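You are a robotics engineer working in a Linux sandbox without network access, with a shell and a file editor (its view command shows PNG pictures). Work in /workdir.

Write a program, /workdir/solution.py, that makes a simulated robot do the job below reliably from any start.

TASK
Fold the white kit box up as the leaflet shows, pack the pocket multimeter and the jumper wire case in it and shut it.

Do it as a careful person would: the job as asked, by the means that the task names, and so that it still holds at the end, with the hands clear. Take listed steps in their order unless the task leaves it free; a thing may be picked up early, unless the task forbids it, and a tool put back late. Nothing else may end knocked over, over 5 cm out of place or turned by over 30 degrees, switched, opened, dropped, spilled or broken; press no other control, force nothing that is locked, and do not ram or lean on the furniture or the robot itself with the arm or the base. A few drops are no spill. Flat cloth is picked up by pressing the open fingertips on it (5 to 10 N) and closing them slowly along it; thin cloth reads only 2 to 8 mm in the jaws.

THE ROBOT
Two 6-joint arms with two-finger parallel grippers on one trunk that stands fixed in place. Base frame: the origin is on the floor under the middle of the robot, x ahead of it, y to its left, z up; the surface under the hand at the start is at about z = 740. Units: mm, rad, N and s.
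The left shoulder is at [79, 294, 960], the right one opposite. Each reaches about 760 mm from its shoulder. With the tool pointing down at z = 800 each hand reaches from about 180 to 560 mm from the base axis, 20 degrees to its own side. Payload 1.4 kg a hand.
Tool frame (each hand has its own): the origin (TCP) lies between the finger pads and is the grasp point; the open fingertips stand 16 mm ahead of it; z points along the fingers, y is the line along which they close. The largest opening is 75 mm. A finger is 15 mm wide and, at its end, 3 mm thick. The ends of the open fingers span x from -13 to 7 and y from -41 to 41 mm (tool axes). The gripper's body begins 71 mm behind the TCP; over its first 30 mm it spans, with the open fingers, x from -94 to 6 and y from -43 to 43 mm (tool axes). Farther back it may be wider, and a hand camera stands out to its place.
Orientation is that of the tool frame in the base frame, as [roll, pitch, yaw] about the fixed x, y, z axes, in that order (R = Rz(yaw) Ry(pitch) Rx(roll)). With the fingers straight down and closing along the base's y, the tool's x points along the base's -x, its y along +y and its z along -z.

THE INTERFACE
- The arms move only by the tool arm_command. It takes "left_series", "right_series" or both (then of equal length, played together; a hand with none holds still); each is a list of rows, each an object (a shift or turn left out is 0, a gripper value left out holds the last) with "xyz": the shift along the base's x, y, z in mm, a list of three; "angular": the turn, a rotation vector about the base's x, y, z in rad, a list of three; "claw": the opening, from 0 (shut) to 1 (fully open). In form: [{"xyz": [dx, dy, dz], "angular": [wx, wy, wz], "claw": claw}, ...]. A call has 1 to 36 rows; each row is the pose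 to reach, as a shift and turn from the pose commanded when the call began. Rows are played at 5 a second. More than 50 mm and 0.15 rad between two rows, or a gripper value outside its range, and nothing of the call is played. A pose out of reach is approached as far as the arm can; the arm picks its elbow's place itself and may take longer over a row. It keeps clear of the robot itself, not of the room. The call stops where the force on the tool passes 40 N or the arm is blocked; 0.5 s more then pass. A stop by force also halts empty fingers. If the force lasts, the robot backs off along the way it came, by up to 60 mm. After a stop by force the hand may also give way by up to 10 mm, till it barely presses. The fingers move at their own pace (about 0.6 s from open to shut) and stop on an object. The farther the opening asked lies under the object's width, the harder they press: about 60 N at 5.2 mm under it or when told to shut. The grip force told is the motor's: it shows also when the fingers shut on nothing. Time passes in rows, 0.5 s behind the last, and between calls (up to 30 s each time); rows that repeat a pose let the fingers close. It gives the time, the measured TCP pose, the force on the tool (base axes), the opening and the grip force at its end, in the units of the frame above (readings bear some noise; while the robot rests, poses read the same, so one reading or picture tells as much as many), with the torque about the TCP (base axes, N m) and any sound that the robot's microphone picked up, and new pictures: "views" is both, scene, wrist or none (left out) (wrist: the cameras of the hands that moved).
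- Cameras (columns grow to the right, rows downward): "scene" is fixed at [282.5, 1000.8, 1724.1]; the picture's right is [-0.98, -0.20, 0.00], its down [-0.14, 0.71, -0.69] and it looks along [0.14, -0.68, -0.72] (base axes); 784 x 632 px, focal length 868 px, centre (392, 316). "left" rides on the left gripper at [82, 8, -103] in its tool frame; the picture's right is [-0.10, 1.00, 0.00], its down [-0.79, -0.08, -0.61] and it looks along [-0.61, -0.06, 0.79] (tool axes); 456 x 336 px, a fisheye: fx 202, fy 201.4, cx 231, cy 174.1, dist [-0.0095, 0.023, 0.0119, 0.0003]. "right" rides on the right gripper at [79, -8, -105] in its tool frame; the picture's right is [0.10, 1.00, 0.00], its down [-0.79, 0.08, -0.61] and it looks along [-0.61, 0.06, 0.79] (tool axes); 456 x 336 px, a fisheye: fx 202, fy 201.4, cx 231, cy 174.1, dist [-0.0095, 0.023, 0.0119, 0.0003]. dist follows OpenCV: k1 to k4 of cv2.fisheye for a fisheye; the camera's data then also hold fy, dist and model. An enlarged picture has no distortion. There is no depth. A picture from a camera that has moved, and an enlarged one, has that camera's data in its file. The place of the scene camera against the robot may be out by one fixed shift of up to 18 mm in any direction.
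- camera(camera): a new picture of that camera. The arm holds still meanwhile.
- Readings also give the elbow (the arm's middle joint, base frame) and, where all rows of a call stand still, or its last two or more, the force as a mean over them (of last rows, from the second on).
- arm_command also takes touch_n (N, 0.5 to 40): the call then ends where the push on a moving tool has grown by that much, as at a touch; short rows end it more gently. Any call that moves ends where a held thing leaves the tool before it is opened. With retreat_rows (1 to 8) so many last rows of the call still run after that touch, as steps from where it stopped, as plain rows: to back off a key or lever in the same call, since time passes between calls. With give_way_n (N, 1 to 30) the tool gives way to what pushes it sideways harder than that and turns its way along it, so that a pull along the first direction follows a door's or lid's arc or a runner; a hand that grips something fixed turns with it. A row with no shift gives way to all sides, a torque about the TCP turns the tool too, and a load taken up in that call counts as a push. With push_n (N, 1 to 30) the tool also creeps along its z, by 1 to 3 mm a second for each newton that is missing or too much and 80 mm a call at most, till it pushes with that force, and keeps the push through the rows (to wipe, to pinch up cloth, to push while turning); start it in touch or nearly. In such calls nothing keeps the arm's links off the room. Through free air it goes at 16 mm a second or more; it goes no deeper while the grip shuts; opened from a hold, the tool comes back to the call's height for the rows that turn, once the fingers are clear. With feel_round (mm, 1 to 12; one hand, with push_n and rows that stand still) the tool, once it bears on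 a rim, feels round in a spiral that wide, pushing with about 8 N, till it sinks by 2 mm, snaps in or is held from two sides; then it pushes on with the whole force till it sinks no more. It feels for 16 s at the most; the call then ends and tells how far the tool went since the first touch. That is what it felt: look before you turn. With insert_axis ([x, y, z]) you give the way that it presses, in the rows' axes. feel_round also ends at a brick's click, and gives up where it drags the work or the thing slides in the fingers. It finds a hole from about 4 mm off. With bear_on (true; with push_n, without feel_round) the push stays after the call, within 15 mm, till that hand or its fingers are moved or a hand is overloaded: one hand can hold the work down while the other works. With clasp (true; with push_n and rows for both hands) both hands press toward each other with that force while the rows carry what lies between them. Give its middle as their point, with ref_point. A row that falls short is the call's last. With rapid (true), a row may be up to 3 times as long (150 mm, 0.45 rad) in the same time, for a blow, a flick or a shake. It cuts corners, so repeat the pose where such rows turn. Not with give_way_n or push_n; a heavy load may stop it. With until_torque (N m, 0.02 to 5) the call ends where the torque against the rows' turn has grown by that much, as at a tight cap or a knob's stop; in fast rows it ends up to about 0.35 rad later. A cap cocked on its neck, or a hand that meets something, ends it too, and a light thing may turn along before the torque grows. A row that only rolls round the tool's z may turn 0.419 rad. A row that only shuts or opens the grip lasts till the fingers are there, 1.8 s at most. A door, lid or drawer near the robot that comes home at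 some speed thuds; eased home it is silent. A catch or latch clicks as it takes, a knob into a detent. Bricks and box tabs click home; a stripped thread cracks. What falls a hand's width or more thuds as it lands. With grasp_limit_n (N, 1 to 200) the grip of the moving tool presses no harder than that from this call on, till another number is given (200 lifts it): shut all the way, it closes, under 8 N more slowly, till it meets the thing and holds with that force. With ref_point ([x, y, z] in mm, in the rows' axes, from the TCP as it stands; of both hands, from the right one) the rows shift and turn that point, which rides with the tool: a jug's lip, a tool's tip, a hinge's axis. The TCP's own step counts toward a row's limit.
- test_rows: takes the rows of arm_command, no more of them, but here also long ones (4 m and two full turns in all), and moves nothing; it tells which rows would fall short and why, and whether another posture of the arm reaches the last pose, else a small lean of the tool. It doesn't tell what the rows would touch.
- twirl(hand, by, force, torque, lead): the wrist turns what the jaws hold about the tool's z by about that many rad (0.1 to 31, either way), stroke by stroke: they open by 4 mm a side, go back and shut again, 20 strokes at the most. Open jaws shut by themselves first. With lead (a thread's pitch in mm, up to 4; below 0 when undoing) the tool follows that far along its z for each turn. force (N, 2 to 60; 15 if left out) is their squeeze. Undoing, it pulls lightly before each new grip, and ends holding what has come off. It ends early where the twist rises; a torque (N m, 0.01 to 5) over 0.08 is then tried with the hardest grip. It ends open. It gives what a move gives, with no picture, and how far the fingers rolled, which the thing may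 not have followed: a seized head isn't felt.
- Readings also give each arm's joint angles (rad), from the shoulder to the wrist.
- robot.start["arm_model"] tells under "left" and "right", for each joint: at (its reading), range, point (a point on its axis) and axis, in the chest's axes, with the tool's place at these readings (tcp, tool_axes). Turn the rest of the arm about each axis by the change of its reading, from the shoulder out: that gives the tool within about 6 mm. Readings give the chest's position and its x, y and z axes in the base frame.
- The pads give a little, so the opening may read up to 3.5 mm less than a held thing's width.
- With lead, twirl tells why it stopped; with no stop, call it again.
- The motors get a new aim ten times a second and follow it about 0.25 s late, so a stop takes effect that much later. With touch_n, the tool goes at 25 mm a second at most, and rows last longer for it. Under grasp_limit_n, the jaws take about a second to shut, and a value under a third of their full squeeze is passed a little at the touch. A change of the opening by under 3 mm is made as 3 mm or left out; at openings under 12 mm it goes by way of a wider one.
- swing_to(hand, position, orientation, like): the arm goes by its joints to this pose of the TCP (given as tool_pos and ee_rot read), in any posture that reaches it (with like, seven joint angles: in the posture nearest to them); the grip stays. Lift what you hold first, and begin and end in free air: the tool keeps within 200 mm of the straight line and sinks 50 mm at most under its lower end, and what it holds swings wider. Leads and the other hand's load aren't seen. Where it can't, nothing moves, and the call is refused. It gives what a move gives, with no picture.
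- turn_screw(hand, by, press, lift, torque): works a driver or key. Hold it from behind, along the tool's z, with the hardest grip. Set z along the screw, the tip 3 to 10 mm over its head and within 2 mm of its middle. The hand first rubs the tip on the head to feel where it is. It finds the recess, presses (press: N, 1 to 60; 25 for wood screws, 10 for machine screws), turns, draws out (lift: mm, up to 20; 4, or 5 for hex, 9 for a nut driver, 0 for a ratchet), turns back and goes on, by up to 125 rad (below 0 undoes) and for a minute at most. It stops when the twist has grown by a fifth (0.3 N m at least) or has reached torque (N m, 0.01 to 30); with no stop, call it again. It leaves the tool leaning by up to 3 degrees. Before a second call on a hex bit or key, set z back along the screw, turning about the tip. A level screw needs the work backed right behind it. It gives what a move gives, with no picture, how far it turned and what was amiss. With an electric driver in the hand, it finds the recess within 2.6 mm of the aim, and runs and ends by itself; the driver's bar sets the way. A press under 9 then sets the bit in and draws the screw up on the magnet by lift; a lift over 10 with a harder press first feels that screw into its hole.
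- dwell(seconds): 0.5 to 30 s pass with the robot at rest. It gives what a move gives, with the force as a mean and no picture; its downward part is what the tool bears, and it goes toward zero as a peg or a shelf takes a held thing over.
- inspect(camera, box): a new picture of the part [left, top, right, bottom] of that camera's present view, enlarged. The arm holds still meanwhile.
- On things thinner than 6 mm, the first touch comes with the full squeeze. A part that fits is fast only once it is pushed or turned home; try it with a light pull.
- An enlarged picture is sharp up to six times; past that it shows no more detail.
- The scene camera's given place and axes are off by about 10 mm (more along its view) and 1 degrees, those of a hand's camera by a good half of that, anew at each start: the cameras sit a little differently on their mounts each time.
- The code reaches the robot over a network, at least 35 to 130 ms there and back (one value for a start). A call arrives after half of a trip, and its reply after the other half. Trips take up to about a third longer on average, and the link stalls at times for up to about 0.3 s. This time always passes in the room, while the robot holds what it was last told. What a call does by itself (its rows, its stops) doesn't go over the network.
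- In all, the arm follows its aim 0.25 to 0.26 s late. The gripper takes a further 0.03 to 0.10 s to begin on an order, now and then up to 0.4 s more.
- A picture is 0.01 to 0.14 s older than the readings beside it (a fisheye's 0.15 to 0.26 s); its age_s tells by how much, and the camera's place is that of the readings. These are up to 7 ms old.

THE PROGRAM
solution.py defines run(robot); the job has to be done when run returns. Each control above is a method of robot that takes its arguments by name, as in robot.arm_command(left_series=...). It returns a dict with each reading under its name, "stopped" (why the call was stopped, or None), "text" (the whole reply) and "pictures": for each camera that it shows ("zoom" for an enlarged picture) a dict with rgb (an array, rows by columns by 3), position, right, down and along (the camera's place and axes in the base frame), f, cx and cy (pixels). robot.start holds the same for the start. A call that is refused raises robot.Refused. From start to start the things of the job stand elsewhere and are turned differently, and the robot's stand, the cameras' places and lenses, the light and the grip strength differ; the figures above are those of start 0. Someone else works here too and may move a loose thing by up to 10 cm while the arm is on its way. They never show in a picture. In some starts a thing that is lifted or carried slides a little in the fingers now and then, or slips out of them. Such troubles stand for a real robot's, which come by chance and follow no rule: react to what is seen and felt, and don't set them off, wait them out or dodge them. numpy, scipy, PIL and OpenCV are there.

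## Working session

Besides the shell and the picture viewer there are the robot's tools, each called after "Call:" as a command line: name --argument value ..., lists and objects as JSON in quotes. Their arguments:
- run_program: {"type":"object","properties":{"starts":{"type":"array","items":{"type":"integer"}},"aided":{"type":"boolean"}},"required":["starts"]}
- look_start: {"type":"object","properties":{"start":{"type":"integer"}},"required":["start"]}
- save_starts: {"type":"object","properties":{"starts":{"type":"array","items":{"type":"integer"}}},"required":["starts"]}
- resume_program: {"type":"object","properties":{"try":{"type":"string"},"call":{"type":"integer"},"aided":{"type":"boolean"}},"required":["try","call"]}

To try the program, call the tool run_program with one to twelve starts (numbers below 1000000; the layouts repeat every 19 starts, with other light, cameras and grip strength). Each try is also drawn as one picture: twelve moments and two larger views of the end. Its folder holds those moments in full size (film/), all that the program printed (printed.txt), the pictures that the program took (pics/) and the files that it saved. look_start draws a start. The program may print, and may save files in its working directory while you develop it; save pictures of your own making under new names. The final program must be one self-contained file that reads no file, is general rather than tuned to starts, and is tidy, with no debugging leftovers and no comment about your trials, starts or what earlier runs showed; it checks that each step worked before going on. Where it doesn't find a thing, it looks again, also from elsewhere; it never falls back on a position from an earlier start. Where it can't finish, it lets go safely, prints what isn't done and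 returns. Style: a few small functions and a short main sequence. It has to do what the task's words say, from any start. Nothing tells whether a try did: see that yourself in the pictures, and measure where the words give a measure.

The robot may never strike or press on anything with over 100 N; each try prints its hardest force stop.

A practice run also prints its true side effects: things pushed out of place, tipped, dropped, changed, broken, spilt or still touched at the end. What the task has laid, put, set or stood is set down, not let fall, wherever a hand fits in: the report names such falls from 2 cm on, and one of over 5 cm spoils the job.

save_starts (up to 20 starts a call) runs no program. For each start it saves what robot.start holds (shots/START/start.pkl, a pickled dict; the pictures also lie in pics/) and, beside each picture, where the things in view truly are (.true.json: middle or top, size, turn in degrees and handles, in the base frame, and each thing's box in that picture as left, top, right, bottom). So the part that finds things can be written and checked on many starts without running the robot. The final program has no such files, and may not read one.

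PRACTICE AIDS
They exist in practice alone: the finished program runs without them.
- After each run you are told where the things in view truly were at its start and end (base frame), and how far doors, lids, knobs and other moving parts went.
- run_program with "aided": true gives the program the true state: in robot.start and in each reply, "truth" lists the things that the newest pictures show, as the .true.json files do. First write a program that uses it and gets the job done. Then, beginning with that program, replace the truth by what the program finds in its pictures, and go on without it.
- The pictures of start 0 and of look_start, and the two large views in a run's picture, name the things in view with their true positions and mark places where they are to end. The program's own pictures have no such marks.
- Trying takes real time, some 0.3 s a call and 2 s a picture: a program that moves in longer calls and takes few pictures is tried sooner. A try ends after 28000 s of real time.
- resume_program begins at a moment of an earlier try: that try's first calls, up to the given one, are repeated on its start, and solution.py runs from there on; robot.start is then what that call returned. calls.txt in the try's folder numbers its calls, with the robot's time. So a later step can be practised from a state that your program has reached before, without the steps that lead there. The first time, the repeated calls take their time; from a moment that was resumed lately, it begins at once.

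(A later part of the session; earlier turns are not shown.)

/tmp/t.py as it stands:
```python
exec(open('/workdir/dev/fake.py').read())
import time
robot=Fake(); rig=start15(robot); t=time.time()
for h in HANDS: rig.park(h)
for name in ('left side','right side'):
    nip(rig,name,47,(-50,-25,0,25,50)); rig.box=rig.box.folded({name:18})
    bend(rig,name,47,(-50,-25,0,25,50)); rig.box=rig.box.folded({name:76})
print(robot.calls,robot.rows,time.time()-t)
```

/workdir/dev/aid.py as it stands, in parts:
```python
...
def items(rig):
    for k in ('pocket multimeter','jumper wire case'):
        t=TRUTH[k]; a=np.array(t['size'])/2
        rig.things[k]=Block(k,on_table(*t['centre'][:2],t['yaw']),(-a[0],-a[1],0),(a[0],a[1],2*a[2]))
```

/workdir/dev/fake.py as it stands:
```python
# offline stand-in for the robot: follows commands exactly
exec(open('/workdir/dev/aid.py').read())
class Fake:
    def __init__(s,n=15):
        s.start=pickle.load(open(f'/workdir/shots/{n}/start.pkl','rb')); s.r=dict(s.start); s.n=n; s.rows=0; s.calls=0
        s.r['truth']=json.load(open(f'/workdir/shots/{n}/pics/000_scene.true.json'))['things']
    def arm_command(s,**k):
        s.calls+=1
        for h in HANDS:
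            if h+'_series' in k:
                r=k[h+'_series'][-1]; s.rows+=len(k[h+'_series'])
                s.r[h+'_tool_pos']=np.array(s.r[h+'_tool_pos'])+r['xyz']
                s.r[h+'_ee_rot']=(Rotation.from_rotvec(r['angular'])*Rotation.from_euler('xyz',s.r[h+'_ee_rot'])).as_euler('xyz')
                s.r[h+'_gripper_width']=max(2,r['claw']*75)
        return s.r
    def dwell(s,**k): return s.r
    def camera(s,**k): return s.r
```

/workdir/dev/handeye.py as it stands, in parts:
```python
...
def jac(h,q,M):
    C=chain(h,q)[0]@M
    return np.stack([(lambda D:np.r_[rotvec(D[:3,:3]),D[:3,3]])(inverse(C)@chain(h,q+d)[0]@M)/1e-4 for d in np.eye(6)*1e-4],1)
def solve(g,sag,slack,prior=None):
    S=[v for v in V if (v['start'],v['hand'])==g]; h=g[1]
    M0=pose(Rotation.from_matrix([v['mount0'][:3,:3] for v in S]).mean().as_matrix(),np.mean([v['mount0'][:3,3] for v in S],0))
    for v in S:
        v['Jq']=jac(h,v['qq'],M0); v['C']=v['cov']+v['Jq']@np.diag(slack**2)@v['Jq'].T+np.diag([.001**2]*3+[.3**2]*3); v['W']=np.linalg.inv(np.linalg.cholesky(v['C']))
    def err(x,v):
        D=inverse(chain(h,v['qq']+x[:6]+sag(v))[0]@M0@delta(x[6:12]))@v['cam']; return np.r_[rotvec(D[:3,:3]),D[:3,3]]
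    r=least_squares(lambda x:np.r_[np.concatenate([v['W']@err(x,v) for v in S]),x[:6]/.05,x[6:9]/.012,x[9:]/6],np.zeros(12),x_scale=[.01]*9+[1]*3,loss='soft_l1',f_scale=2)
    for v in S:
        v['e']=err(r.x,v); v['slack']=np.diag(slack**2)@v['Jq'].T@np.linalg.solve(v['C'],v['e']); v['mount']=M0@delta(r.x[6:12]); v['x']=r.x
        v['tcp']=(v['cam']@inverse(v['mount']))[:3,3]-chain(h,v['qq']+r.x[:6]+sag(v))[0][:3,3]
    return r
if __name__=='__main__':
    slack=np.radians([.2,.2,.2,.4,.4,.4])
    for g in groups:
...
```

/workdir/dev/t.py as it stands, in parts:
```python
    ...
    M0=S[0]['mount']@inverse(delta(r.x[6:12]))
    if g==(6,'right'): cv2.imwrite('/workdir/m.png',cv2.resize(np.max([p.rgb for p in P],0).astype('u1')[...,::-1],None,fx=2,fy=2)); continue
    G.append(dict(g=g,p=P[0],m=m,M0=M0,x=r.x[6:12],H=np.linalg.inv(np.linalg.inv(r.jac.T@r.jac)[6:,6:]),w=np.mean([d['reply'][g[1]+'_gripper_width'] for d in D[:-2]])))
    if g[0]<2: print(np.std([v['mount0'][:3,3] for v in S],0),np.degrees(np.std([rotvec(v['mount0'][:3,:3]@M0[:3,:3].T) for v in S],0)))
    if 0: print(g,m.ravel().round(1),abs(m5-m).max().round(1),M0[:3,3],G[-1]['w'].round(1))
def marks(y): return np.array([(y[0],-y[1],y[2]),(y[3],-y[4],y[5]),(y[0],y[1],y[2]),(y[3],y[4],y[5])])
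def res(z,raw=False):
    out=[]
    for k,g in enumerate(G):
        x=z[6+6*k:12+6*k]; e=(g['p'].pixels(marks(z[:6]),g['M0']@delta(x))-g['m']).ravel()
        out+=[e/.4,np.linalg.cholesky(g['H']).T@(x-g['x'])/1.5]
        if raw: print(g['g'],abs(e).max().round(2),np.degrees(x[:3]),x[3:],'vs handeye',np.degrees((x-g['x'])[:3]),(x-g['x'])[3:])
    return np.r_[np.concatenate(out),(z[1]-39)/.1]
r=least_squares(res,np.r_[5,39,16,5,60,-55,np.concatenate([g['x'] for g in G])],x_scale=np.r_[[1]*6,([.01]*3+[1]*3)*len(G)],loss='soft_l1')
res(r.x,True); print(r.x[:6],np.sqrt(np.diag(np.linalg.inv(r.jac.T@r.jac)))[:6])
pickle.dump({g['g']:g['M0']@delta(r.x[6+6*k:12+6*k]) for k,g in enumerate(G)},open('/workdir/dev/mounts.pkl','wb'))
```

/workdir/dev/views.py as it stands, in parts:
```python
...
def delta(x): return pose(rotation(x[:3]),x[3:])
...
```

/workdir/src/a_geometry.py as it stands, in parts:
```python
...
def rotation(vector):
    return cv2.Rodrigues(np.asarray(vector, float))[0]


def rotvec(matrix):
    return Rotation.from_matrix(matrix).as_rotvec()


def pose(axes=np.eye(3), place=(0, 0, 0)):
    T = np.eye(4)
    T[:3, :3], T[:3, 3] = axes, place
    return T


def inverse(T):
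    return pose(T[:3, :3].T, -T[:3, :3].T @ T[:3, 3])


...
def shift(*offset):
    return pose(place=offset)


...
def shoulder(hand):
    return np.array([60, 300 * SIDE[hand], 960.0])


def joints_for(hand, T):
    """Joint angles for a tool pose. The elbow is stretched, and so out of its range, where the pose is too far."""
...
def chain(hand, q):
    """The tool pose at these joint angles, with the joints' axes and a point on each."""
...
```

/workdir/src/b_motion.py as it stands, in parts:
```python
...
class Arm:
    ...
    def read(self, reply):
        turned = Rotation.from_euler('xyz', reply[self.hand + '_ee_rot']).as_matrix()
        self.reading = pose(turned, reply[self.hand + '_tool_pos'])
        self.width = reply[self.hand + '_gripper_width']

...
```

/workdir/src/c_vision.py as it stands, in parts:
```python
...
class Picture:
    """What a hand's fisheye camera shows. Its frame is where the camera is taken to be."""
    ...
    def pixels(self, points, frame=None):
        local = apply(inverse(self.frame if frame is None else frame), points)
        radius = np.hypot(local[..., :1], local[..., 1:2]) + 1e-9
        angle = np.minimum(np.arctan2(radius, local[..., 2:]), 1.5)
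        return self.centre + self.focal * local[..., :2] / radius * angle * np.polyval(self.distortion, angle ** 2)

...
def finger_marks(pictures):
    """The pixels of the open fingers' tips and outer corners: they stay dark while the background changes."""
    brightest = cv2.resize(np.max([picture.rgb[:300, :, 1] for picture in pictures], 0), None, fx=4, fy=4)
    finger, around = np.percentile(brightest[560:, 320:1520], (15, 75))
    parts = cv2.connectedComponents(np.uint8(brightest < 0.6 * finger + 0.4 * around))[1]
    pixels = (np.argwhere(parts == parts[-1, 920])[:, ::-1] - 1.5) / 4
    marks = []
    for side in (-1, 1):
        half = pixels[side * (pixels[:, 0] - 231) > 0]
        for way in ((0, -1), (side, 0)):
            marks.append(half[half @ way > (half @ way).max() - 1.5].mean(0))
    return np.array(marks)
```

View /workdir/m.png

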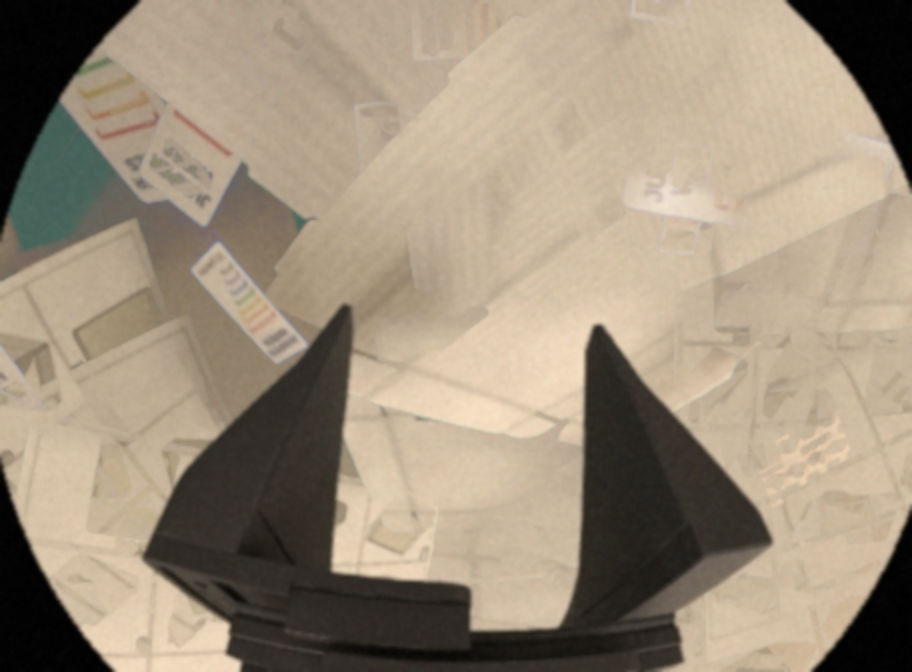

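```bash
cd /workdir && sed -i 's/picture.rgb\[:300, :, 1\]/picture.rgb[..., 1]/; s/brightest\[560:, 320:1520\]/brightest[560:1200, 320:1520]/' src/c_vision.py && python - <<'E'
s=open('dev/t.py').read()
s=s.replace("    if g==(6,'right')","    if 0").replace("    if g[0]<2:","    if 0:")
s=s.replace("def marks(y): return np.array([(y[0],-y[1],y[2]),(y[3],-y[4],y[5]),(y[0],y[1],y[2]),(y[3],y[4],y[5])])",
"def marks(y,h):\n    m=np.array([(y[0],-y[1],y[2]),(y[3],-y[4],y[5]),(y[0],y[1],y[2]),(y[6],y[7],y[8])])\n    return m if h=='left' else m[[2,3,0,1]]*(1,-1,1)")
s=s.replace("x=z[6+6*k:12+6*k]","x=z[9+6*k:15+6*k]").replace("marks(z[:6])","marks(z[:9],g['g'][1])").replace("5,39,16,5,60,-55,","5,39,16,-10,70,-55,-10,75,-55,").replace("[1]*6,(","[1]*9,(").replace("r.x[:6],np.sqrt(np.diag(np.linalg.inv(r.jac.T@r.jac)))[:6]","r.x[:9],np.sqrt(np.diag(np.linalg.inv(r.jac.T@r.jac)))[:9]").replace("r.x[6+6*k:12+6*k]","r.x[9+6*k:15+6*k]").replace("(z[1]-39)/.1","(z[1]-39)/1")
open('dev/fingers.py','w').write(s)
E
time python dev/fingers.py
```

```text
(0, 'left') 0.34 [-0.18 -0.14  0.04] [-0.03  9.9   2.66] vs handeye [ 0.13 -0.09  0.05] [-0.48  0.55 -0.55]
(0, 'right') 0.05 [0.63 0.31 0.21] [ -5.26  -3.96 -12.11] vs handeye [-0.04  0.11 -0.08] [-0.15 -0.16 -0.12]
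(1, 'left') 0.16 [-0.07 -0.22 -0.03] [ -0.9    0.98 -13.27] vs handeye [ 0.02 -0.11  0.05] [ 1.04  1.36 -2.58]
(1, 'right') 0.31 [-0.05 -0.54 -0.63] [-2.58 -1.71  3.96] vs handeye [ 0.09  0.17 -0.32] [ 0.53 -1.18  0.15]
(2, 'left') 0.06 [-0.27  0.53  0.51] [ 0.81 -5.54  1.53] vs handeye [ 0.12 -0.02  0.05] [-0.78 -1.88  1.13]
(2, 'right') 0.34 [-0.44  0.49  0.04] [-0.02  0.27 -2.12] vs handeye [-0.16  0.24 -0.16] [-1.43 -1.96  0.94]
(3, 'left') 0.19 [-0.35 -0.08 -0.07] [-3.04 -0.01  2.42] vs handeye [ 0.04 -0.03  0.01] [-0.45 -0.32  0.16]
(3, 'right') 0.18 [-0.05  0.11  0.16] [-1.14  1.46  8.09] vs handeye [ 0.04  0.15 -0.13] [ 0.06  1.16 -0.38]
(4, 'left') 0.21 [-0.1  -0.13  0.19] [ 1.52  6.64 -5.45] vs handeye [0.04 0.   0.12] [-0.05 -0.2   0.42]
(4, 'right') 0.25 [0.47 0.21 0.42] [-1.59 -2.51 -6.74] vs handeye [0.14 0.03 0.29] [ 0.73  1.26 -2.29]
(5, 'left') 0.19 [-0.34 -0.04 -0.25] [ 3.25 -7.31 -0.3 ] vs handeye [ 0.    0.14 -0.15] [-1.59  0.44 -0.23]
(5, 'right') 0.13 [ 0.12 -0.11 -0.19] [-0.73  4.78 -0.83] vs handeye [-0.18  0.03 -0.22] [-1.6  -3.39  1.28]
(6, 'left') 0.11 [-0.18 -0.7   0.19] [-1.76  1.18 -4.71] vs handeye [ 0.   -0.25  0.36] [ 1.72  0.48 -0.44]
(6, 'right') 0.13 [-0.18 -0.08  0.04] [-4.13 -4.11 18.53] vs handeye [-0.23  0.08 -0.01] [-0.13 -0.45  2.42]
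(7, 'left') 0.15 [ 0.13 -0.01 -0.67] [-2.22  1.16  4.94] vs handeye [ 0.27  0.24 -0.36] [-1.53 -0.07  2.69]
(7, 'right') 0.15 [-0.23  0.01 -0.41] [-2.47  2.87  3.37] vs handeye [-0.11  0.25 -0.23] [-0.21 -0.33  0.24]
(8, 'left') 0.21 [0.32 0.04 0.25] [ 7.59 -7.27 -1.97] vs handeye [-0.06 -0.12  0.1 ] [ 0.83 -0.08 -0.74]
(8, 'right') 0.18 [-0.14  0.13  0.66] [-3.71 -3.59 -5.98] vs handeye [ 0.21 -0.17  0.34] [ 2.92  0.6  -1.59]
(9, 'left') 0.17 [-0.14 -0.2  -0.14] [  7.32   6.61 -14.81] vs handeye [-0.22 -0.26  0.26] [ 0.46 -0.02  1.66]
(9, 'right') 0.15 [-0.84  0.67 -0.67] [ 4.82 -0.61  2.2 ] vs handeye [ 0.12  0.55 -0.53] [-0.2   1.98 -0.58]
[  5.7   39.11  13.44   7.86  60.27 -62.93   3.66  62.06 -69.16] [1.5  0.76 2.37 1.69 1.49 1.11 1.72 1.29 0.92]
real	0m7.458s
user	0m9.759s
sys	0m0.240s
```

```bash
cd /workdir && cat > dev/t.py <<'E'
exec(open('/workdir/dev/handeye.py').read().split("\nif __name__")[0])
M=pickle.load(open('/workdir/dev/mounts.pkl','rb'))
np.set_printoptions(precision=1)
for g in [(7,'left'),(6,'left'),(5,'right')]:
    print(g)
    for v in V:
        if (v['start'],v['hand'])!=g: continue
        T=v['cam']@inverse(M[g]); R=v['reading']; w=np.degrees(rotvec(T[:3,:3]@R[:3,:3].T))
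        print(' q',np.degrees(v['qq']).round().astype(int),'dp',T[:3,3]-R[:3,3],'w',w,'wt',R[:3,:3].T@w,'dq',np.degrees(joints_for(g[1],T)-v['qq']),'tau',(v['tau'][3:]*10))
E
python dev/t.py
```

```text
(7, 'left')
 q [-5  9 99 71 90 -5] dp [-2.5  1.1 -2.7] w [ 0.5 -4.7  1.2] wt [-0.5 -4.7 -1.2] dq [-0.4 -4.8  5.4 -5.3  0.   0.8] tau [-0.9 -0.1 -0. ]
 q [ 34  14  90  59 101  32] dp [-14.5 -16.3  -2.5] w [-0.7 -6.2  1.6] wt [ 0.2 -6.2 -1.7] dq [ 5.2 -4.9  7.5 -6.7  5.1  5.5] tau [ 3.5 -0.5 -0. ]
 q [46 43 52 85 90 46] dp [-15.2 -10.4 -10.6] w [-1.9 -5.7  1.1] wt [ 1.9 -5.7 -1.2] dq [  3.4  -7.8  14.7 -12.    3.1   4.4] tau [-0.7  0.7  0. ]
 q [ 12   9 118  53  90  81] dp [-0.6 -2.2 -0.8] w [-0.4 -4.2  1.1] wt [ 4.  -1.1 -1.1] dq [ 0.7 -3.8  4.4 -4.8  0.6  1.8] tau [-0.2  1.   0. ]
 q [ 17  27 116  26  57  21] dp [-7.9 -3.5  3.5] w [ 0.8 -4.   2.1] wt [-0.8 -4.5  0.5] dq [ 1.8 -5.3  6.5 -6.8  2.9  3.8] tau [ 1.9  3.2 -0.6]
 q [  2  31 122  25  50  92] dp [-4.5 -0.4  1. ] w [ 1.  -3.4  0.7] wt [ 3.  -1.   1.7] dq [ 0.5 -3.1  4.5 -5.6  1.2  1.3] tau [ 0.4  4.3 -0. ]
 q [ 10  10 139   1  95   9] dp [-5.1 -3.7  6.4] w [-0.4 -6.4  1.1] wt [-0.2 -6.4 -1.2] dq [ 1.7 -4.8  7.1 -8.4  2.2  2. ] tau [ 6.4 -0.3 -0. ]
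 q [ 40  30 110  40  90  -4] dp [-4.9 -8.7 -3.3] w [-1.6 -3.4  1.6] wt [-1.3 -3.5 -1.6] dq [ 1.9 -2.1  3.8 -5.2  1.2  3.4] tau [-0.9 -0.1  0. ]
 q [ 28  25 112  19  83  65] dp [-7.4 -4.6  5.2] w [-1.8 -4.5  0.5] wt [ 4.1 -2.7  0.4] dq [ 1.5 -4.1  6.5 -7.5  1.4  1.5] tau [ 5.5  1.4 -0.4]
 q [ 0 36 98 65 90  0] dp [-0.4 -1.2 -8.3] w [ 0.6 -4.7  1. ] wt [-0.2 -4.7 -1.2] dq [ 0.2 -3.4  5.6 -6.8  0.3  1.4] tau [-6.  0. -0.]
 q [ 0 36 98 66 90  0] dp [-0.2 -1.3 -8.3] w [ 0.7 -4.6  1. ] wt [-0.3 -4.6 -1.2] dq [ 0.2 -3.4  5.4 -6.7  0.3  1.4] tau [-6.  0. -0.]
 q [ 0 36 98 66 90  0] dp [-0.3  0.1 -9. ] w [ 0.5 -4.7  0.9] wt [-0.1 -4.7 -1. ] dq [-0.1 -3.3  5.6 -6.9  0.2  1. ] tau [-6.  0. -0.]
(6, 'left')
 q [-5 10 97 72 90 -5] dp [-0.1  0.4 -1.6] w [0.8 2.7 0.2] wt [-0.8  2.7 -0.2] dq [ 0.4  2.5 -2.1  2.2  1.   0.7] tau [-0.9 -0.1  0. ]
 q [ 34  14  91  58 101  33] dp [-7.5  7.5 -7.3] w [ 2.9 -0.6  0.6] wt [-2.9 -0.6  0.5] dq [ 1.  -1.1  3.  -0.6  3.1  0.8] tau [ 3.5 -0.5  0. ]
 q [45 43 53 84 90 45] dp [-1.4 11.2 -5.7] w [ 3.2 -1.   0.1] wt [-3.2 -1.  -0.1] dq [ 0.2 -1.   2.9 -0.3  2.9  0.3] tau [-0.6  0.7 -0. ]
 q [ 40  20 100  60  90 -50] dp [ 3.7  6.2 -1.6] w [3.8 1.2 0.1] wt [ 1.2  3.8 -0.1] dq [-0.1  2.9 -2.9  3.3  2.2 -0. ] tau [-0.7 -0.8 -0. ]
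 q [ 11   9 119  53  90  81] dp [-0.9  4.3 -3.2] w [ 1.5  2.3 -0.1] wt [-2.7 -0.6  0.1] dq [-0.2  2.1 -1.8  2.3  1.  -0.2] tau [-0.2  1.   0. ]
 q [ 17  26 116  26  57  21] dp [ 0.9  4.5 -5.5] w [2.9 2.3 0.5] wt [-2.9  1.6 -1.7] dq [ 0.   2.  -2.6  3.6  2.1  0.2] tau [ 1.9  3.2 -0.6]
 q [  2  31 122  25  50  92] dp [ 1.2 -1.3 -6.3] w [ 1.9  3.2 -0.2] wt [-2.6 -1.9 -1.9] dq [ 0.8  1.9 -2.9  3.7  1.8  0.8] tau [ 0.4  4.3 -0. ]
 q [ 10  10 139   1  95   9] dp [-2.3  2.1 -6. ] w [1.6 2.  1.1] wt [-2.   2.  -0.1] dq [ 0.6  1.9 -1.4  1.9  1.9  0.9] tau [ 6.4 -0.3 -0. ]
 q [ 40  30 110  40  90  -4] dp [ 4.8 10.5 -1.3] w [3.2 0.7 0.3] wt [-1.8  2.8 -0.3] dq [-0.9  1.9 -2.   2.8  2.1 -0.5] tau [-1.  -0.1  0. ]
 q [ 32  31 111  26  98 -59] dp [ 0.1  8.4 -0.1] w [3.1 1.4 0.1] wt [1.4 3.  0.7] dq [-0.3  1.4 -2.1  3.4  1.8 -0.5] tau [ 2.8 -1.5  0.3]
 q [ 28  25 112  19  83  65] dp [ -1.9   7.8 -10.5] w [ 2.9 -0.3  0.4] wt [-2.3 -1.9  0.5] dq [ 0.3  0.6  0.9 -0.2  2.8 -0.4] tau [ 5.5  1.4 -0.4]
 q [ 0 37 98 65 90  0] dp [1.8 0.4 2.4] w [ 1.1  2.2 -0.3] wt [-1.2  2.2 -0.1] dq [ 0.4  2.1 -3.1  3.2  1.   0.5] tau [-5.9  0.  -0. ]
 q [ 0 37 97 66 90  0] dp [ 1.6 -0.2  2.4] w [ 1.2  2.3 -0.5] wt [-1.3  2.3  0. ] dq [ 0.6  2.2 -3.1  3.2  1.1  0.6] tau [-6.  0. -0.]
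 q [ 0 37 97 65 90  0] dp [1.5 0.1 2.4] w [ 1.2  2.3 -0.4] wt [-1.3  2.3 -0.1] dq [ 0.5  2.1 -3.   3.2  1.1  0.6] tau [-5.9  0.  -0. ]
(5, 'right')
 q [ 0  9 99 72 90  0] dp [ 0.1  3.  -3. ] w [ 1.   2.3 -4.6] wt [-0.9  2.3  4.6] dq [-0.6  2.2 -1.4  1.6 -1.   4. ] tau [-0.9 -0.   0. ]
 q [13  8 97 51 96 12] dp [-6.6 -0.1  0.3] w [ 0.8  2.6 -4.6] wt [1.2 2.6 4.5] dq [-0.1  1.  -1.8  3.7  0.5  4.6] tau [ 5.2 -0.3  0. ]
 q [38 29 74 76 90 38] dp [ 3.  -7.3 -4. ] w [-2.   2.2 -4.5] wt [2.  2.2 4.5] dq [-1.4  2.  -1.7  2.6  0.1  3.1] tau [-0.8  0.6  0. ]
 q [47 43 68 69 90 76] dp [  5.1 -11.   -6. ] w [-2.5  2.  -4.3] wt [3.2 0.5 4.3] dq [-1.5  1.7 -1.5  2.9  0.2  2.9] tau [-0.2  0.9 -0. ]
 q [38 38 99 21 63 43] dp [  2.6 -10.8  -5.9] w [-2.1  4.7 -3.3] wt [2.1 2.  5.4] dq [-1.6  1.7 -1.8  4.1 -0.5  2.2] tau [ 4.6  2.9 -0.6]
 q [ 47  34 102  23 111  43] dp [  4.7 -14.1  -8.7] w [-0.3  2.  -3.5] wt [2.  2.  2.9] dq [-2.1  1.2 -0.3  1.4 -0.7  1.9] tau [ 4.6 -1.3  0. ]
 q [51 43 86 50 90  6] dp [  4.3 -14.2  -4. ] w [-2.5  1.6 -4.7] wt [0.7 2.9 4.7] dq [-2.1  1.4 -0.9  2.4  0.3  2.7] tau [-1.   0.1  0. ]
 q [45 41 84 29 90 80] dp [  1.4 -15.2  -8.4] w [-1.2  1.6 -3.7] wt [ 2.2 -0.9  3.5] dq [-1.1 -0.5  2.2  0.3  0.8  2.6] tau [ 6.1  0.9 -0.4]
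 q [53 41 86 33 76  6] dp [  6.7 -14.6  -9.3] w [-2.9  3.8 -3.5] wt [0.4 3.5 4.8] dq [-2.2  2.4 -2.3  4.1 -0.7  1.7] tau [ 4.2  1.4 -0.3]
 q [53 41 86 34 76  6] dp [  5.8 -14.7  -8.8] w [-3.   3.6 -3.8] wt [0.6 3.3 5. ] dq [-2.   2.1 -1.8  3.8 -0.4  2.1] tau [ 4.1  1.4 -0.3]
 q [53 41 86 33 76  6] dp [  4.2 -16.9  -7.4] w [-3.1  3.5 -4.2] wt [0.9 3.3 5.3] dq [-2.   1.3 -0.9  3.5 -0.1  2.5] tau [ 4.2  1.4 -0.3]
```

```bash
cd /workdir && cat > dev/t.py <<'E'
exec(open('/workdir/dev/handeye.py').read().split("\nif __name__")[0])
M=pickle.load(open('/workdir/dev/mounts.pkl','rb'))
np.set_printoptions(precision=1)
Q0=np.radians([20,25,100,45,90,20])
def model(x,v,use,sh):
    q=v['qq']; dq=x[:6].copy()
    if 'gain' in use: dq+=x[6:12]*(q-Q0)
    if 'sin' in use: dq+=x[18:24]*np.sin(2*q)+x[24:30]*np.cos(2*q)
    if 'play' in use: dq+=sh*np.tanh(v['tau']/.08)*np.radians(1)
    T=chain(v['hand'],q+dq)[0]
    if 'tilt' in use: T=shift(*shoulder(v['hand']))@pose(rotation(np.r_[x[15:17],0]))@shift(*-shoulder(v['hand']))@T
    if 'base' in use: T=shift(*x[12:15])@T
    if 'tool' in use: T=T@delta(x[30:36])
    return T
prior=np.r_[[.06]*6,[.03]*6,[15]*3,[.02]*3,[.01]*12,[.02]*3,[8]*3]
slack=np.radians([.1,.1,.1,.25,.25,.25])
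for v in V:
    Mg=M[v['start'],v['hand']]; v['Jq']=jac(v['hand'],v['qq'],Mg); v['W']=np.linalg.inv(np.linalg.cholesky(v['cov']+v['Jq']@np.diag(slack**2)@v['Jq'].T+np.diag([.001**2]*3+[.4**2]*3)))
def go(use,sh=np.array([0,0,0,.3,.3,.3]),show=False):
    tot=0;tcp=[];X=[]
    idx=np.r_[0:6]
    for k,r in dict(gain=np.r_[6:12],base=np.r_[12:15],tilt=np.r_[15:17],sin=np.r_[18:30],tool=np.r_[30:36]).items():
        if k in use: idx=np.r_[idx,r]
    for g in groups:
        S=[v for v in V if (v['start'],v['hand'])==g]; S=[v for v in S if v['width']>70]
        def full(y): x=np.zeros(36); x[idx]=y*prior[idx]; return x
        def err(y,v): D=inverse(model(full(y),v,use,sh)@M[g])@v['cam']; return np.r_[rotvec(D[:3,:3]),D[:3,3]]
        r=least_squares(lambda y:np.r_[np.concatenate([v['W']@err(y,v) for v in S]),y],np.zeros(len(idx)),loss='soft_l1',f_scale=2); tot+=r.cost
        tcp+=[(v['cam']@inverse(M[g]))[:3,3]-model(full(r.x),v,use,sh)[:3,3] for v in S]; X.append(full(r.x))
        if show: print(g,round(r.cost),np.degrees(X[-1][:6]),X[-1][12:15],np.degrees(X[-1][15:17]),X[-1][6:12]*100 if 'gain' in use else '')
    print(use,round(tot),np.median(abs(np.array(tcp)),0)*1.48,np.percentile(np.linalg.norm(tcp,axis=1),[50,90,99]),flush=True)
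if __name__=='__main__':
    for use in ['','play','base','gain','tilt','tool','sin','base play','base play gain','base play tilt','base play tool']: go(use)
    go('base play',show=True)
E
time python dev/t.py; cp dev/t.py dev/armmodel.py
```

```text
 1037 [2.2 2.1 1.5] [ 2.9  6.5 15.5]
play 1053 [2.4 2.1 1.6] [ 3.1  6.7 14.7]
base 600 [1.5 1.4 1.3] [ 2.1  4.6 13.9]
gain 726 [1.9 1.4 1.2] [ 2.2  4.9 13.3]
tilt 871 [2.  1.9 1.5] [ 2.7  5.7 12.9]
tool 967 [2.  1.8 1.5] [ 2.7  6.7 15.3]
sin 713 [1.9 1.2 1.1] [ 2.1  4.7 12.8]
base play 603 [1.5 1.5 1.2] [ 2.1  4.2 14. ]
base play gain 494 [1.2 1.2 1. ] [ 1.7  4.2 11.7]
base play tilt 408 [1.1 1.1 0.9] [ 1.5  3.8 11.6]
base play tool 561 [1.3 1.3 1.2] [ 1.9  4.  13.8]
(0, 'left') 38 [-0.3 -0.3  0.6 -2.2  0.4 -1.2] [-7.6 -3.   0.2] [0. 0.] 
(0, 'right') 25 [-0.1  0.7 -0.2  1.1  1.3 -0.3] [ 2.9  1.8 -1.2] [0. 0.] 
(1, 'left') 25 [-0.1 -0.4  0.2  1.8  0.4  1.2] [ 6.9 -0.2 -4.1] [0. 0.] 
(1, 'right') 35 [ 0.3  0.1  0.6 -1.   1.5  1.3] [-1.8  1.8 -0.6] [0. 0.] 
(2, 'left') 45 [ 0.  -0.1  0.3 -3.1  0.3 -2. ] [-11.7  -0.9   0.3] [0. 0.] 
(2, 'right') 32 [0.1 0.3 0.8 1.3 0.8 1.8] [ 8.4 -0.6 -1.3] [0. 0.] 
(3, 'left') 26 [ 0.2 -0.4  0.2  0.4  1.7  1.7] [ 1.3 -0.9 -3.8] [0. 0.] 
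(3, 'right') 12 [ 0.5 -0.6  1.2 -3.8  1.6  4.6] [-10.5   0.8  -2.5] [0. 0.] 
(4, 'left') 28 [ 0.2 -0.1  0.2  2.   0.7 -3.8] [ 8.4 -2.3 -3.4] [0. 0.] 
(4, 'right') 24 [-0.5 -0.4  0.7 -1.  -0.8 -1.9] [-3.   1.3 -4.1] [0. 0.] 
(5, 'left') 20 [-0.6  0.2  0.1 -0.7 -1.2 -3.9] [-2.4 -1.8 -1.2] [0. 0.] 
(5, 'right') 35 [-0.4  0.3  1.2  1.7 -0.3  4. ] [12.  -2.1  0.9] [0. 0.] 
(6, 'left') 38 [ 0.3 -0.5  0.8  2.4  1.4  0.4] [12.6 -1.  -3. ] [0. 0.] 
(6, 'right') 21 [-0.1 -0.8  0.9  2.9  0.9  1.7] [13.7  3.9 -8.8] [0. 0.] 
(7, 'left') 46 [ 0.1 -0.6  0.6 -3.9  0.4  1.1] [-14.7   0.2  -1.6] [0. 0.] 
(7, 'right') 27 [-0.6  0.6  0.4 -1.2 -0.5 -1.2] [-4.7  2.   1.9] [0. 0.] 
(8, 'left') 35 [-0.2 -0.3  0.1  1.5 -0.5 -3.9] [ 6.7 -0.5 -4.4] [0. 0.] 
(8, 'right') 20 [-0.2  1.2 -1.1 -2.7  0.9 -4. ] [-17.3   3.1   2. ] [0. 0.] 
(9, 'left') 44 [-0.3 -0.3  0.9  2.   1.7  3.9] [11.3 -1.9 -2.4] [0. 0.] 
(9, 'right') 26 [-0.8  0.1  0.1 -1.3 -2.3 -0.4] [-6.  -2.5 -2.2] [0. 0.] 
base play 603 [1.5 1.5 1.2] [ 2.1  4.2 14. ]
real	0m26.248s
user	0m26.355s
sys	0m0.044s
```

```bash
cd /workdir && cat > dev/t.py <<'E'
exec(open('/workdir/dev/armmodel.py').read().split("\nif __name__")[0].replace("X.append(full(r.x))","X.append(full(r.x)); [v.update(e=err(r.x,v),t=t) for v,t in zip(S,tcp[-len(S):])]"))
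for sh in ([0,0,0,0,0,0],[0,0,0,.3,0,0],[0,0,0,0,.3,0],[0,0,0,.5,.5,0],[0,0,0,.3,.3,.6]): print(sh,end=' '); go('base play tilt',np.array(sh))
go('base play tilt',show=True)
S=sorted([v for v in V if 't' in v],key=lambda v:-np.linalg.norm(v['t']))
for v in S[:14]: print(v['start'],v['hand'],np.degrees(v['qq']).round(),v['t'],np.linalg.norm(v['W']@v['e']).round(1),v['inl'],v['n'],np.sqrt(np.diag(v['cov']))[3:])
E
time python dev/t.py
```

```text
[0, 0, 0, 0, 0, 0] base play tilt 405 [1.3 0.9 0.9] [ 1.5  4.  10.3]
[0, 0, 0, 0.3, 0, 0] base play tilt 396 [1.  1.  0.8] [ 1.4  3.7 11.2]
[0, 0, 0, 0, 0.3, 0] base play tilt 415 [1.5 1.  0.9] [ 1.6  4.1 10.7]
[0, 0, 0, 0.5, 0.5, 0] base play tilt 519 [1.5 1.4 1. ] [ 1.9  4.  11.3]
[0, 0, 0, 0.3, 0.3, 0.6] base play tilt 420 [1.1 1.1 0.9] [ 1.5  3.8 11.7]
(0, 'left') 21 [-0.   1.3  0.3 -2.1  0.1 -0.8] [-8.2 -1.3 -1.4] [-0.  -1.8] 
(0, 'right') 12 [ 0.1  0.7  0.1  1.4  0.6 -0. ] [ 4.9  1.5 -4.8] [-0.2 -1.1] 
(1, 'left') 19 [0.1 0.6 0.1 1.9 0.5 1.4] [ 6.7  0.8 -5.3] [-0.4 -1.1] 
(1, 'right') 28 [ 0.3  0.1  0.7 -0.6  0.9  1.5] [-0.6  1.8 -4.1] [-0.1 -1. ] 
(2, 'left') 34 [ 0.2  0.7  0.1 -2.8  0.  -1.8] [-11.7   0.   -2.1] [-0.  -1.3] 
(2, 'right') 21 [0.2 0.1 0.9 1.8 0.1 2.1] [10.3 -0.8 -5.9] [-0.3 -1.1] 
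(3, 'left') 19 [0.2 0.5 0.2 0.4 1.5 1.7] [ 1.6 -0.6 -4.7] [-0.1 -1. ] 
(3, 'right') 10 [ 0.6 -0.5  1.5 -3.7  1.   4.9] [-8.8  0.4 -3.9] [-0.2 -0.8] 
(4, 'left') 19 [ 0.3  0.9  0.3  2.   0.4 -3.6] [ 9.1 -1.5 -4.2] [-0.1 -1.2] 
(4, 'right') 11 [-0.4  0.1  0.8 -0.9 -1.5 -1.6] [-1.9  0.8 -5.2] [-0.2 -1.1] 
(5, 'left') 12 [-0.5  0.8  0.  -0.4 -1.5 -3.8] [-2.  -1.3 -3.8] [ 0.1 -1.2] 
(5, 'right') 20 [-0.3  0.4  1.4  2.3 -1.1  4.3] [14.  -2.4 -4.8] [-0.1 -1.4] 
(6, 'left') 32 [0.4 0.5 0.6 2.6 1.3 0.5] [12.1 -0.1 -4.5] [-0.2 -1.1] 
(6, 'right') 19 [-0.  -1.4  1.   3.2  0.4  1.8] [ 14.9   4.1 -11.1] [-0.5 -0.3] 
(7, 'left') 39 [ 0.2 -0.2  0.5 -3.7 -0.1  1.4] [-15.2   0.8  -3.4] [ 0.4 -0.9] 
(7, 'right') 17 [-0.3  0.7  0.7 -0.7 -1.2 -0.8] [-1.6  1.3 -4.4] [ 0.1 -1.4] 
(8, 'left') 21 [-0.1  0.7  0.2  1.6 -0.9 -3.8] [ 7.6  0.1 -5.7] [-0.  -1.4] 
(8, 'right') 19 [-0.1  1.2 -0.9 -2.6  0.5 -3.9] [-16.4   3.4   0.6] [-0.  -0.5] 
(9, 'left') 20 [-0.2  1.5  0.9  2.2  1.3  4. ] [11.8 -1.4 -4.2] [-0.3 -2. ] 
(9, 'right') 15 [-0.7  0.2  0.3 -1.3 -3.  -0.2] [-4.8 -2.4 -3.5] [-0.3 -0.9] 
base play tilt 408 [1.1 1.1 0.9] [ 1.5  3.8 11.6]
2 right [13.  8. 97. 51. 95. 12.] [-10.    3.5   7.8] 2.2 67 78 [9.  9.4 7.6]
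7 left [46. 43. 52. 85. 90. 46.] [-9.9  0.8 -6.7] 5.0 126 140 [1.5 6.  1.4]
7 left [ 34.  14.  90.  59. 101.  32.] [-8.3 -7.7 -3.4] 3.7 103 139 [7.  4.2 2.3]
5 right [13.  8. 97. 51. 96. 12.] [-3.9  1.2  8.1] 2.7 75 101 [ 3.5 15.7  4.3]
0 right [13.  8. 97. 51. 96. 12.] [-5.   3.2 -5.9] 1.4 93 106 [ 5.6 10.5  2.7]
6 left [ 34.  14.  91.  58. 101.  33.] [-7.6 -0.8 -2.3] 3.6 116 145 [2.2 3.2 2.3]
1 right [45. 42. 84. 29. 90. 80.] [-6.5 -1.9  1.1] 5.9 98 107 [1.5 1.5 1. ]
6 left [45. 43. 53. 84. 90. 45.] [-5.8  1.9 -2.6] 3.0 128 147 [0.9 5.6 1.6]
1 left [ 32.  31. 111.  26.  97. -59.] [ 6.3 -2.1 -0.9] 3.3 68 113 [ 9.6 10.4  2.4]
3 right [47. 43. 69. 68. 90. 76.] [-4.2  4.7  1.4] 2.2 41 48 [7.5 6.4 3.9]
7 left [ 17.  27. 116.  26.  57.  21.] [-3.5 -1.3  4.1] 3.1 75 83 [3.9 2.9 2.1]
2 left [46. 42. 54. 84. 90. 46.] [-4.2  1.2 -3.3] 3.2 144 157 [1.2 4.1 1. ]
5 right [45. 41. 84. 29. 90. 80.] [-4.5 -1.8  1.5] 4.8 85 93 [1.2 1.1 0.8]
6 right [47. 43. 68. 69. 90. 76.] [-4.5  0.4 -1.6] 2.4 82 92 [1.5 2.8 1. ]
real	0m17.431s
user	0m17.503s
sys	0m0.052s
```

```bash
cd /workdir && python - <<'E'
s=open('dev/handeye.py').read()
s=s.replace("D=inverse(chain(h,v['qq']+x[:6]+sag(v))[0]@M0@delta(x[6:12]))@v['cam']","D=inverse(arm(h,x,v)@M0@delta(x[6:12]))@v['cam']")
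s=s.replace("x[:6]/.05,x[6:9]/.012,x[9:]/6],np.zeros(12),x_scale=[.01]*9+[1]*3","(x[:6]-np.radians([0,.5,.4,0,0,0]))/np.radians([.4,.6,.6,2.5,1.5,3]),x[6:9]/.008,x[9:12]/7,(x[12:14]-np.radians([0,-1.1]))/np.radians([.25,.4]),(x[14:17]-[0,0,-4])/[10,2.5,3]],np.zeros(17),x_scale=[.01]*9+[1]*3+[.01]*2+[1]*3")
s=s.replace("-chain(h,v['qq']+r.x[:6]+sag(v))[0][:3,3]","-arm(h,r.x,v)[:3,3]")
s=s.replace("def solve(","def arm(h,x,v): return shift(*shoulder(h)+x[14:17])@pose(rotation(np.r_[x[12:14],0]))@shift(*-shoulder(h))@chain(h,v['qq']+x[:6])[0]\ndef solve(")
open('dev/handeye.py','w').write(s)
s=open('dev/fingers.py').read()
s=s.replace("[6:,6:]","[6:12,6:12]").replace("[.2,.2,.2,.4,.4,.4]","[.1,.1,.1,.25,.25,.25]").replace("/1.5]","/1.]").replace("        if raw: print(","        if raw and k<6: print(")
s+='''
# range of the tips from the narrower openings
mounts=pickle.load(open('/workdir/dev/mounts.pkl','rb')); out=[]
for g in G:
    D=[d for d in pickle.load(open(f"/workdir/runs/076_start{g['g'][0]}/data.pkl",'rb')) if d['cam']==g['g'][1]]
    seq=[]
    for d in D[-3:]:
        w=d['reply'][g['g'][1]+'_gripper_width']; p=Picture(d['pic'])
        px=p.pixels(np.array([(r.x[0],s*(r.x[1]-37.5+w/2),r.x[2]) for s in (-1,1)]),mounts[g['g']]); m=[]
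        for c in px:
            a=np.round(c).astype(int); im=cv2.resize(p.rgb[a[1]-6:a[1]+7,a[0]-4:a[0]+5,1],None,fx=4,fy=4); lo,hi=im.min(),np.median(im[:8])
            if hi<lo*2.2 or im[:8].std()>8: m.append([np.nan]*2); continue
            q=(np.argwhere(im<.6*lo+.4*hi)[:,::-1]-1.5)/4+a-(4,6); m.append(q[q[:,1]<q[:,1].min()+1.5].mean(0)-c)
        seq.append([m[1][0]-m[0][0],m[0][1]/2+m[1][1]/2])
    out.append(seq)
print(np.nanmedian(out,0))
'''
open('dev/fingers.py','w').write(s)
E
time python dev/fingers.py
```

```text
(0, 'left') 0.29 [-0.22 -0.07  0.02] [ 0.05 10.72  2.51] vs handeye [ 0.01 -0.03  0.03] [-0.13 -0.04  0.13]
(0, 'right') 0.13 [0.56 0.04 0.26] [ -4.88  -3.5  -12.56] vs handeye [-0.02 -0.    0.17] [ 0.45  1.62 -1.3 ]
(1, 'left') 0.2 [-0.17 -0.32 -0.02] [ -0.44   1.58 -13.67] vs handeye [ 0.04 -0.14  0.15] [ 0.39  0.5  -1.34]
(1, 'right') 0.36 [-0.13 -0.61 -0.62] [-2.74 -1.14  3.87] vs handeye [ 0.06  0.09 -0.23] [ 0.32 -1.11  0.69]
(2, 'left') 0.14 [-0.36  0.46  0.55] [ 1.23 -5.05  1.39] vs handeye [ 0.03 -0.05  0.13] [-0.05 -1.08  1.17]
(2, 'right') 0.39 [-0.52  0.35  0.07] [ 0.11  0.86 -2.31] vs handeye [-0.03  0.12 -0.15] [-0.83  0.24 -0.76]
[  3.39  40.04  15.66   5.73  61.69 -62.53   1.99  63.12 -69.23] [1.09 0.57 1.75 1.29 1.18 0.83 1.25 0.93 0.65]
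[[ 0.02  0.11]
 [-0.92  0.1 ]
 [-1.98  0.06]]
real	0m11.085s
user	0m13.894s
sys	0m0.351s
```

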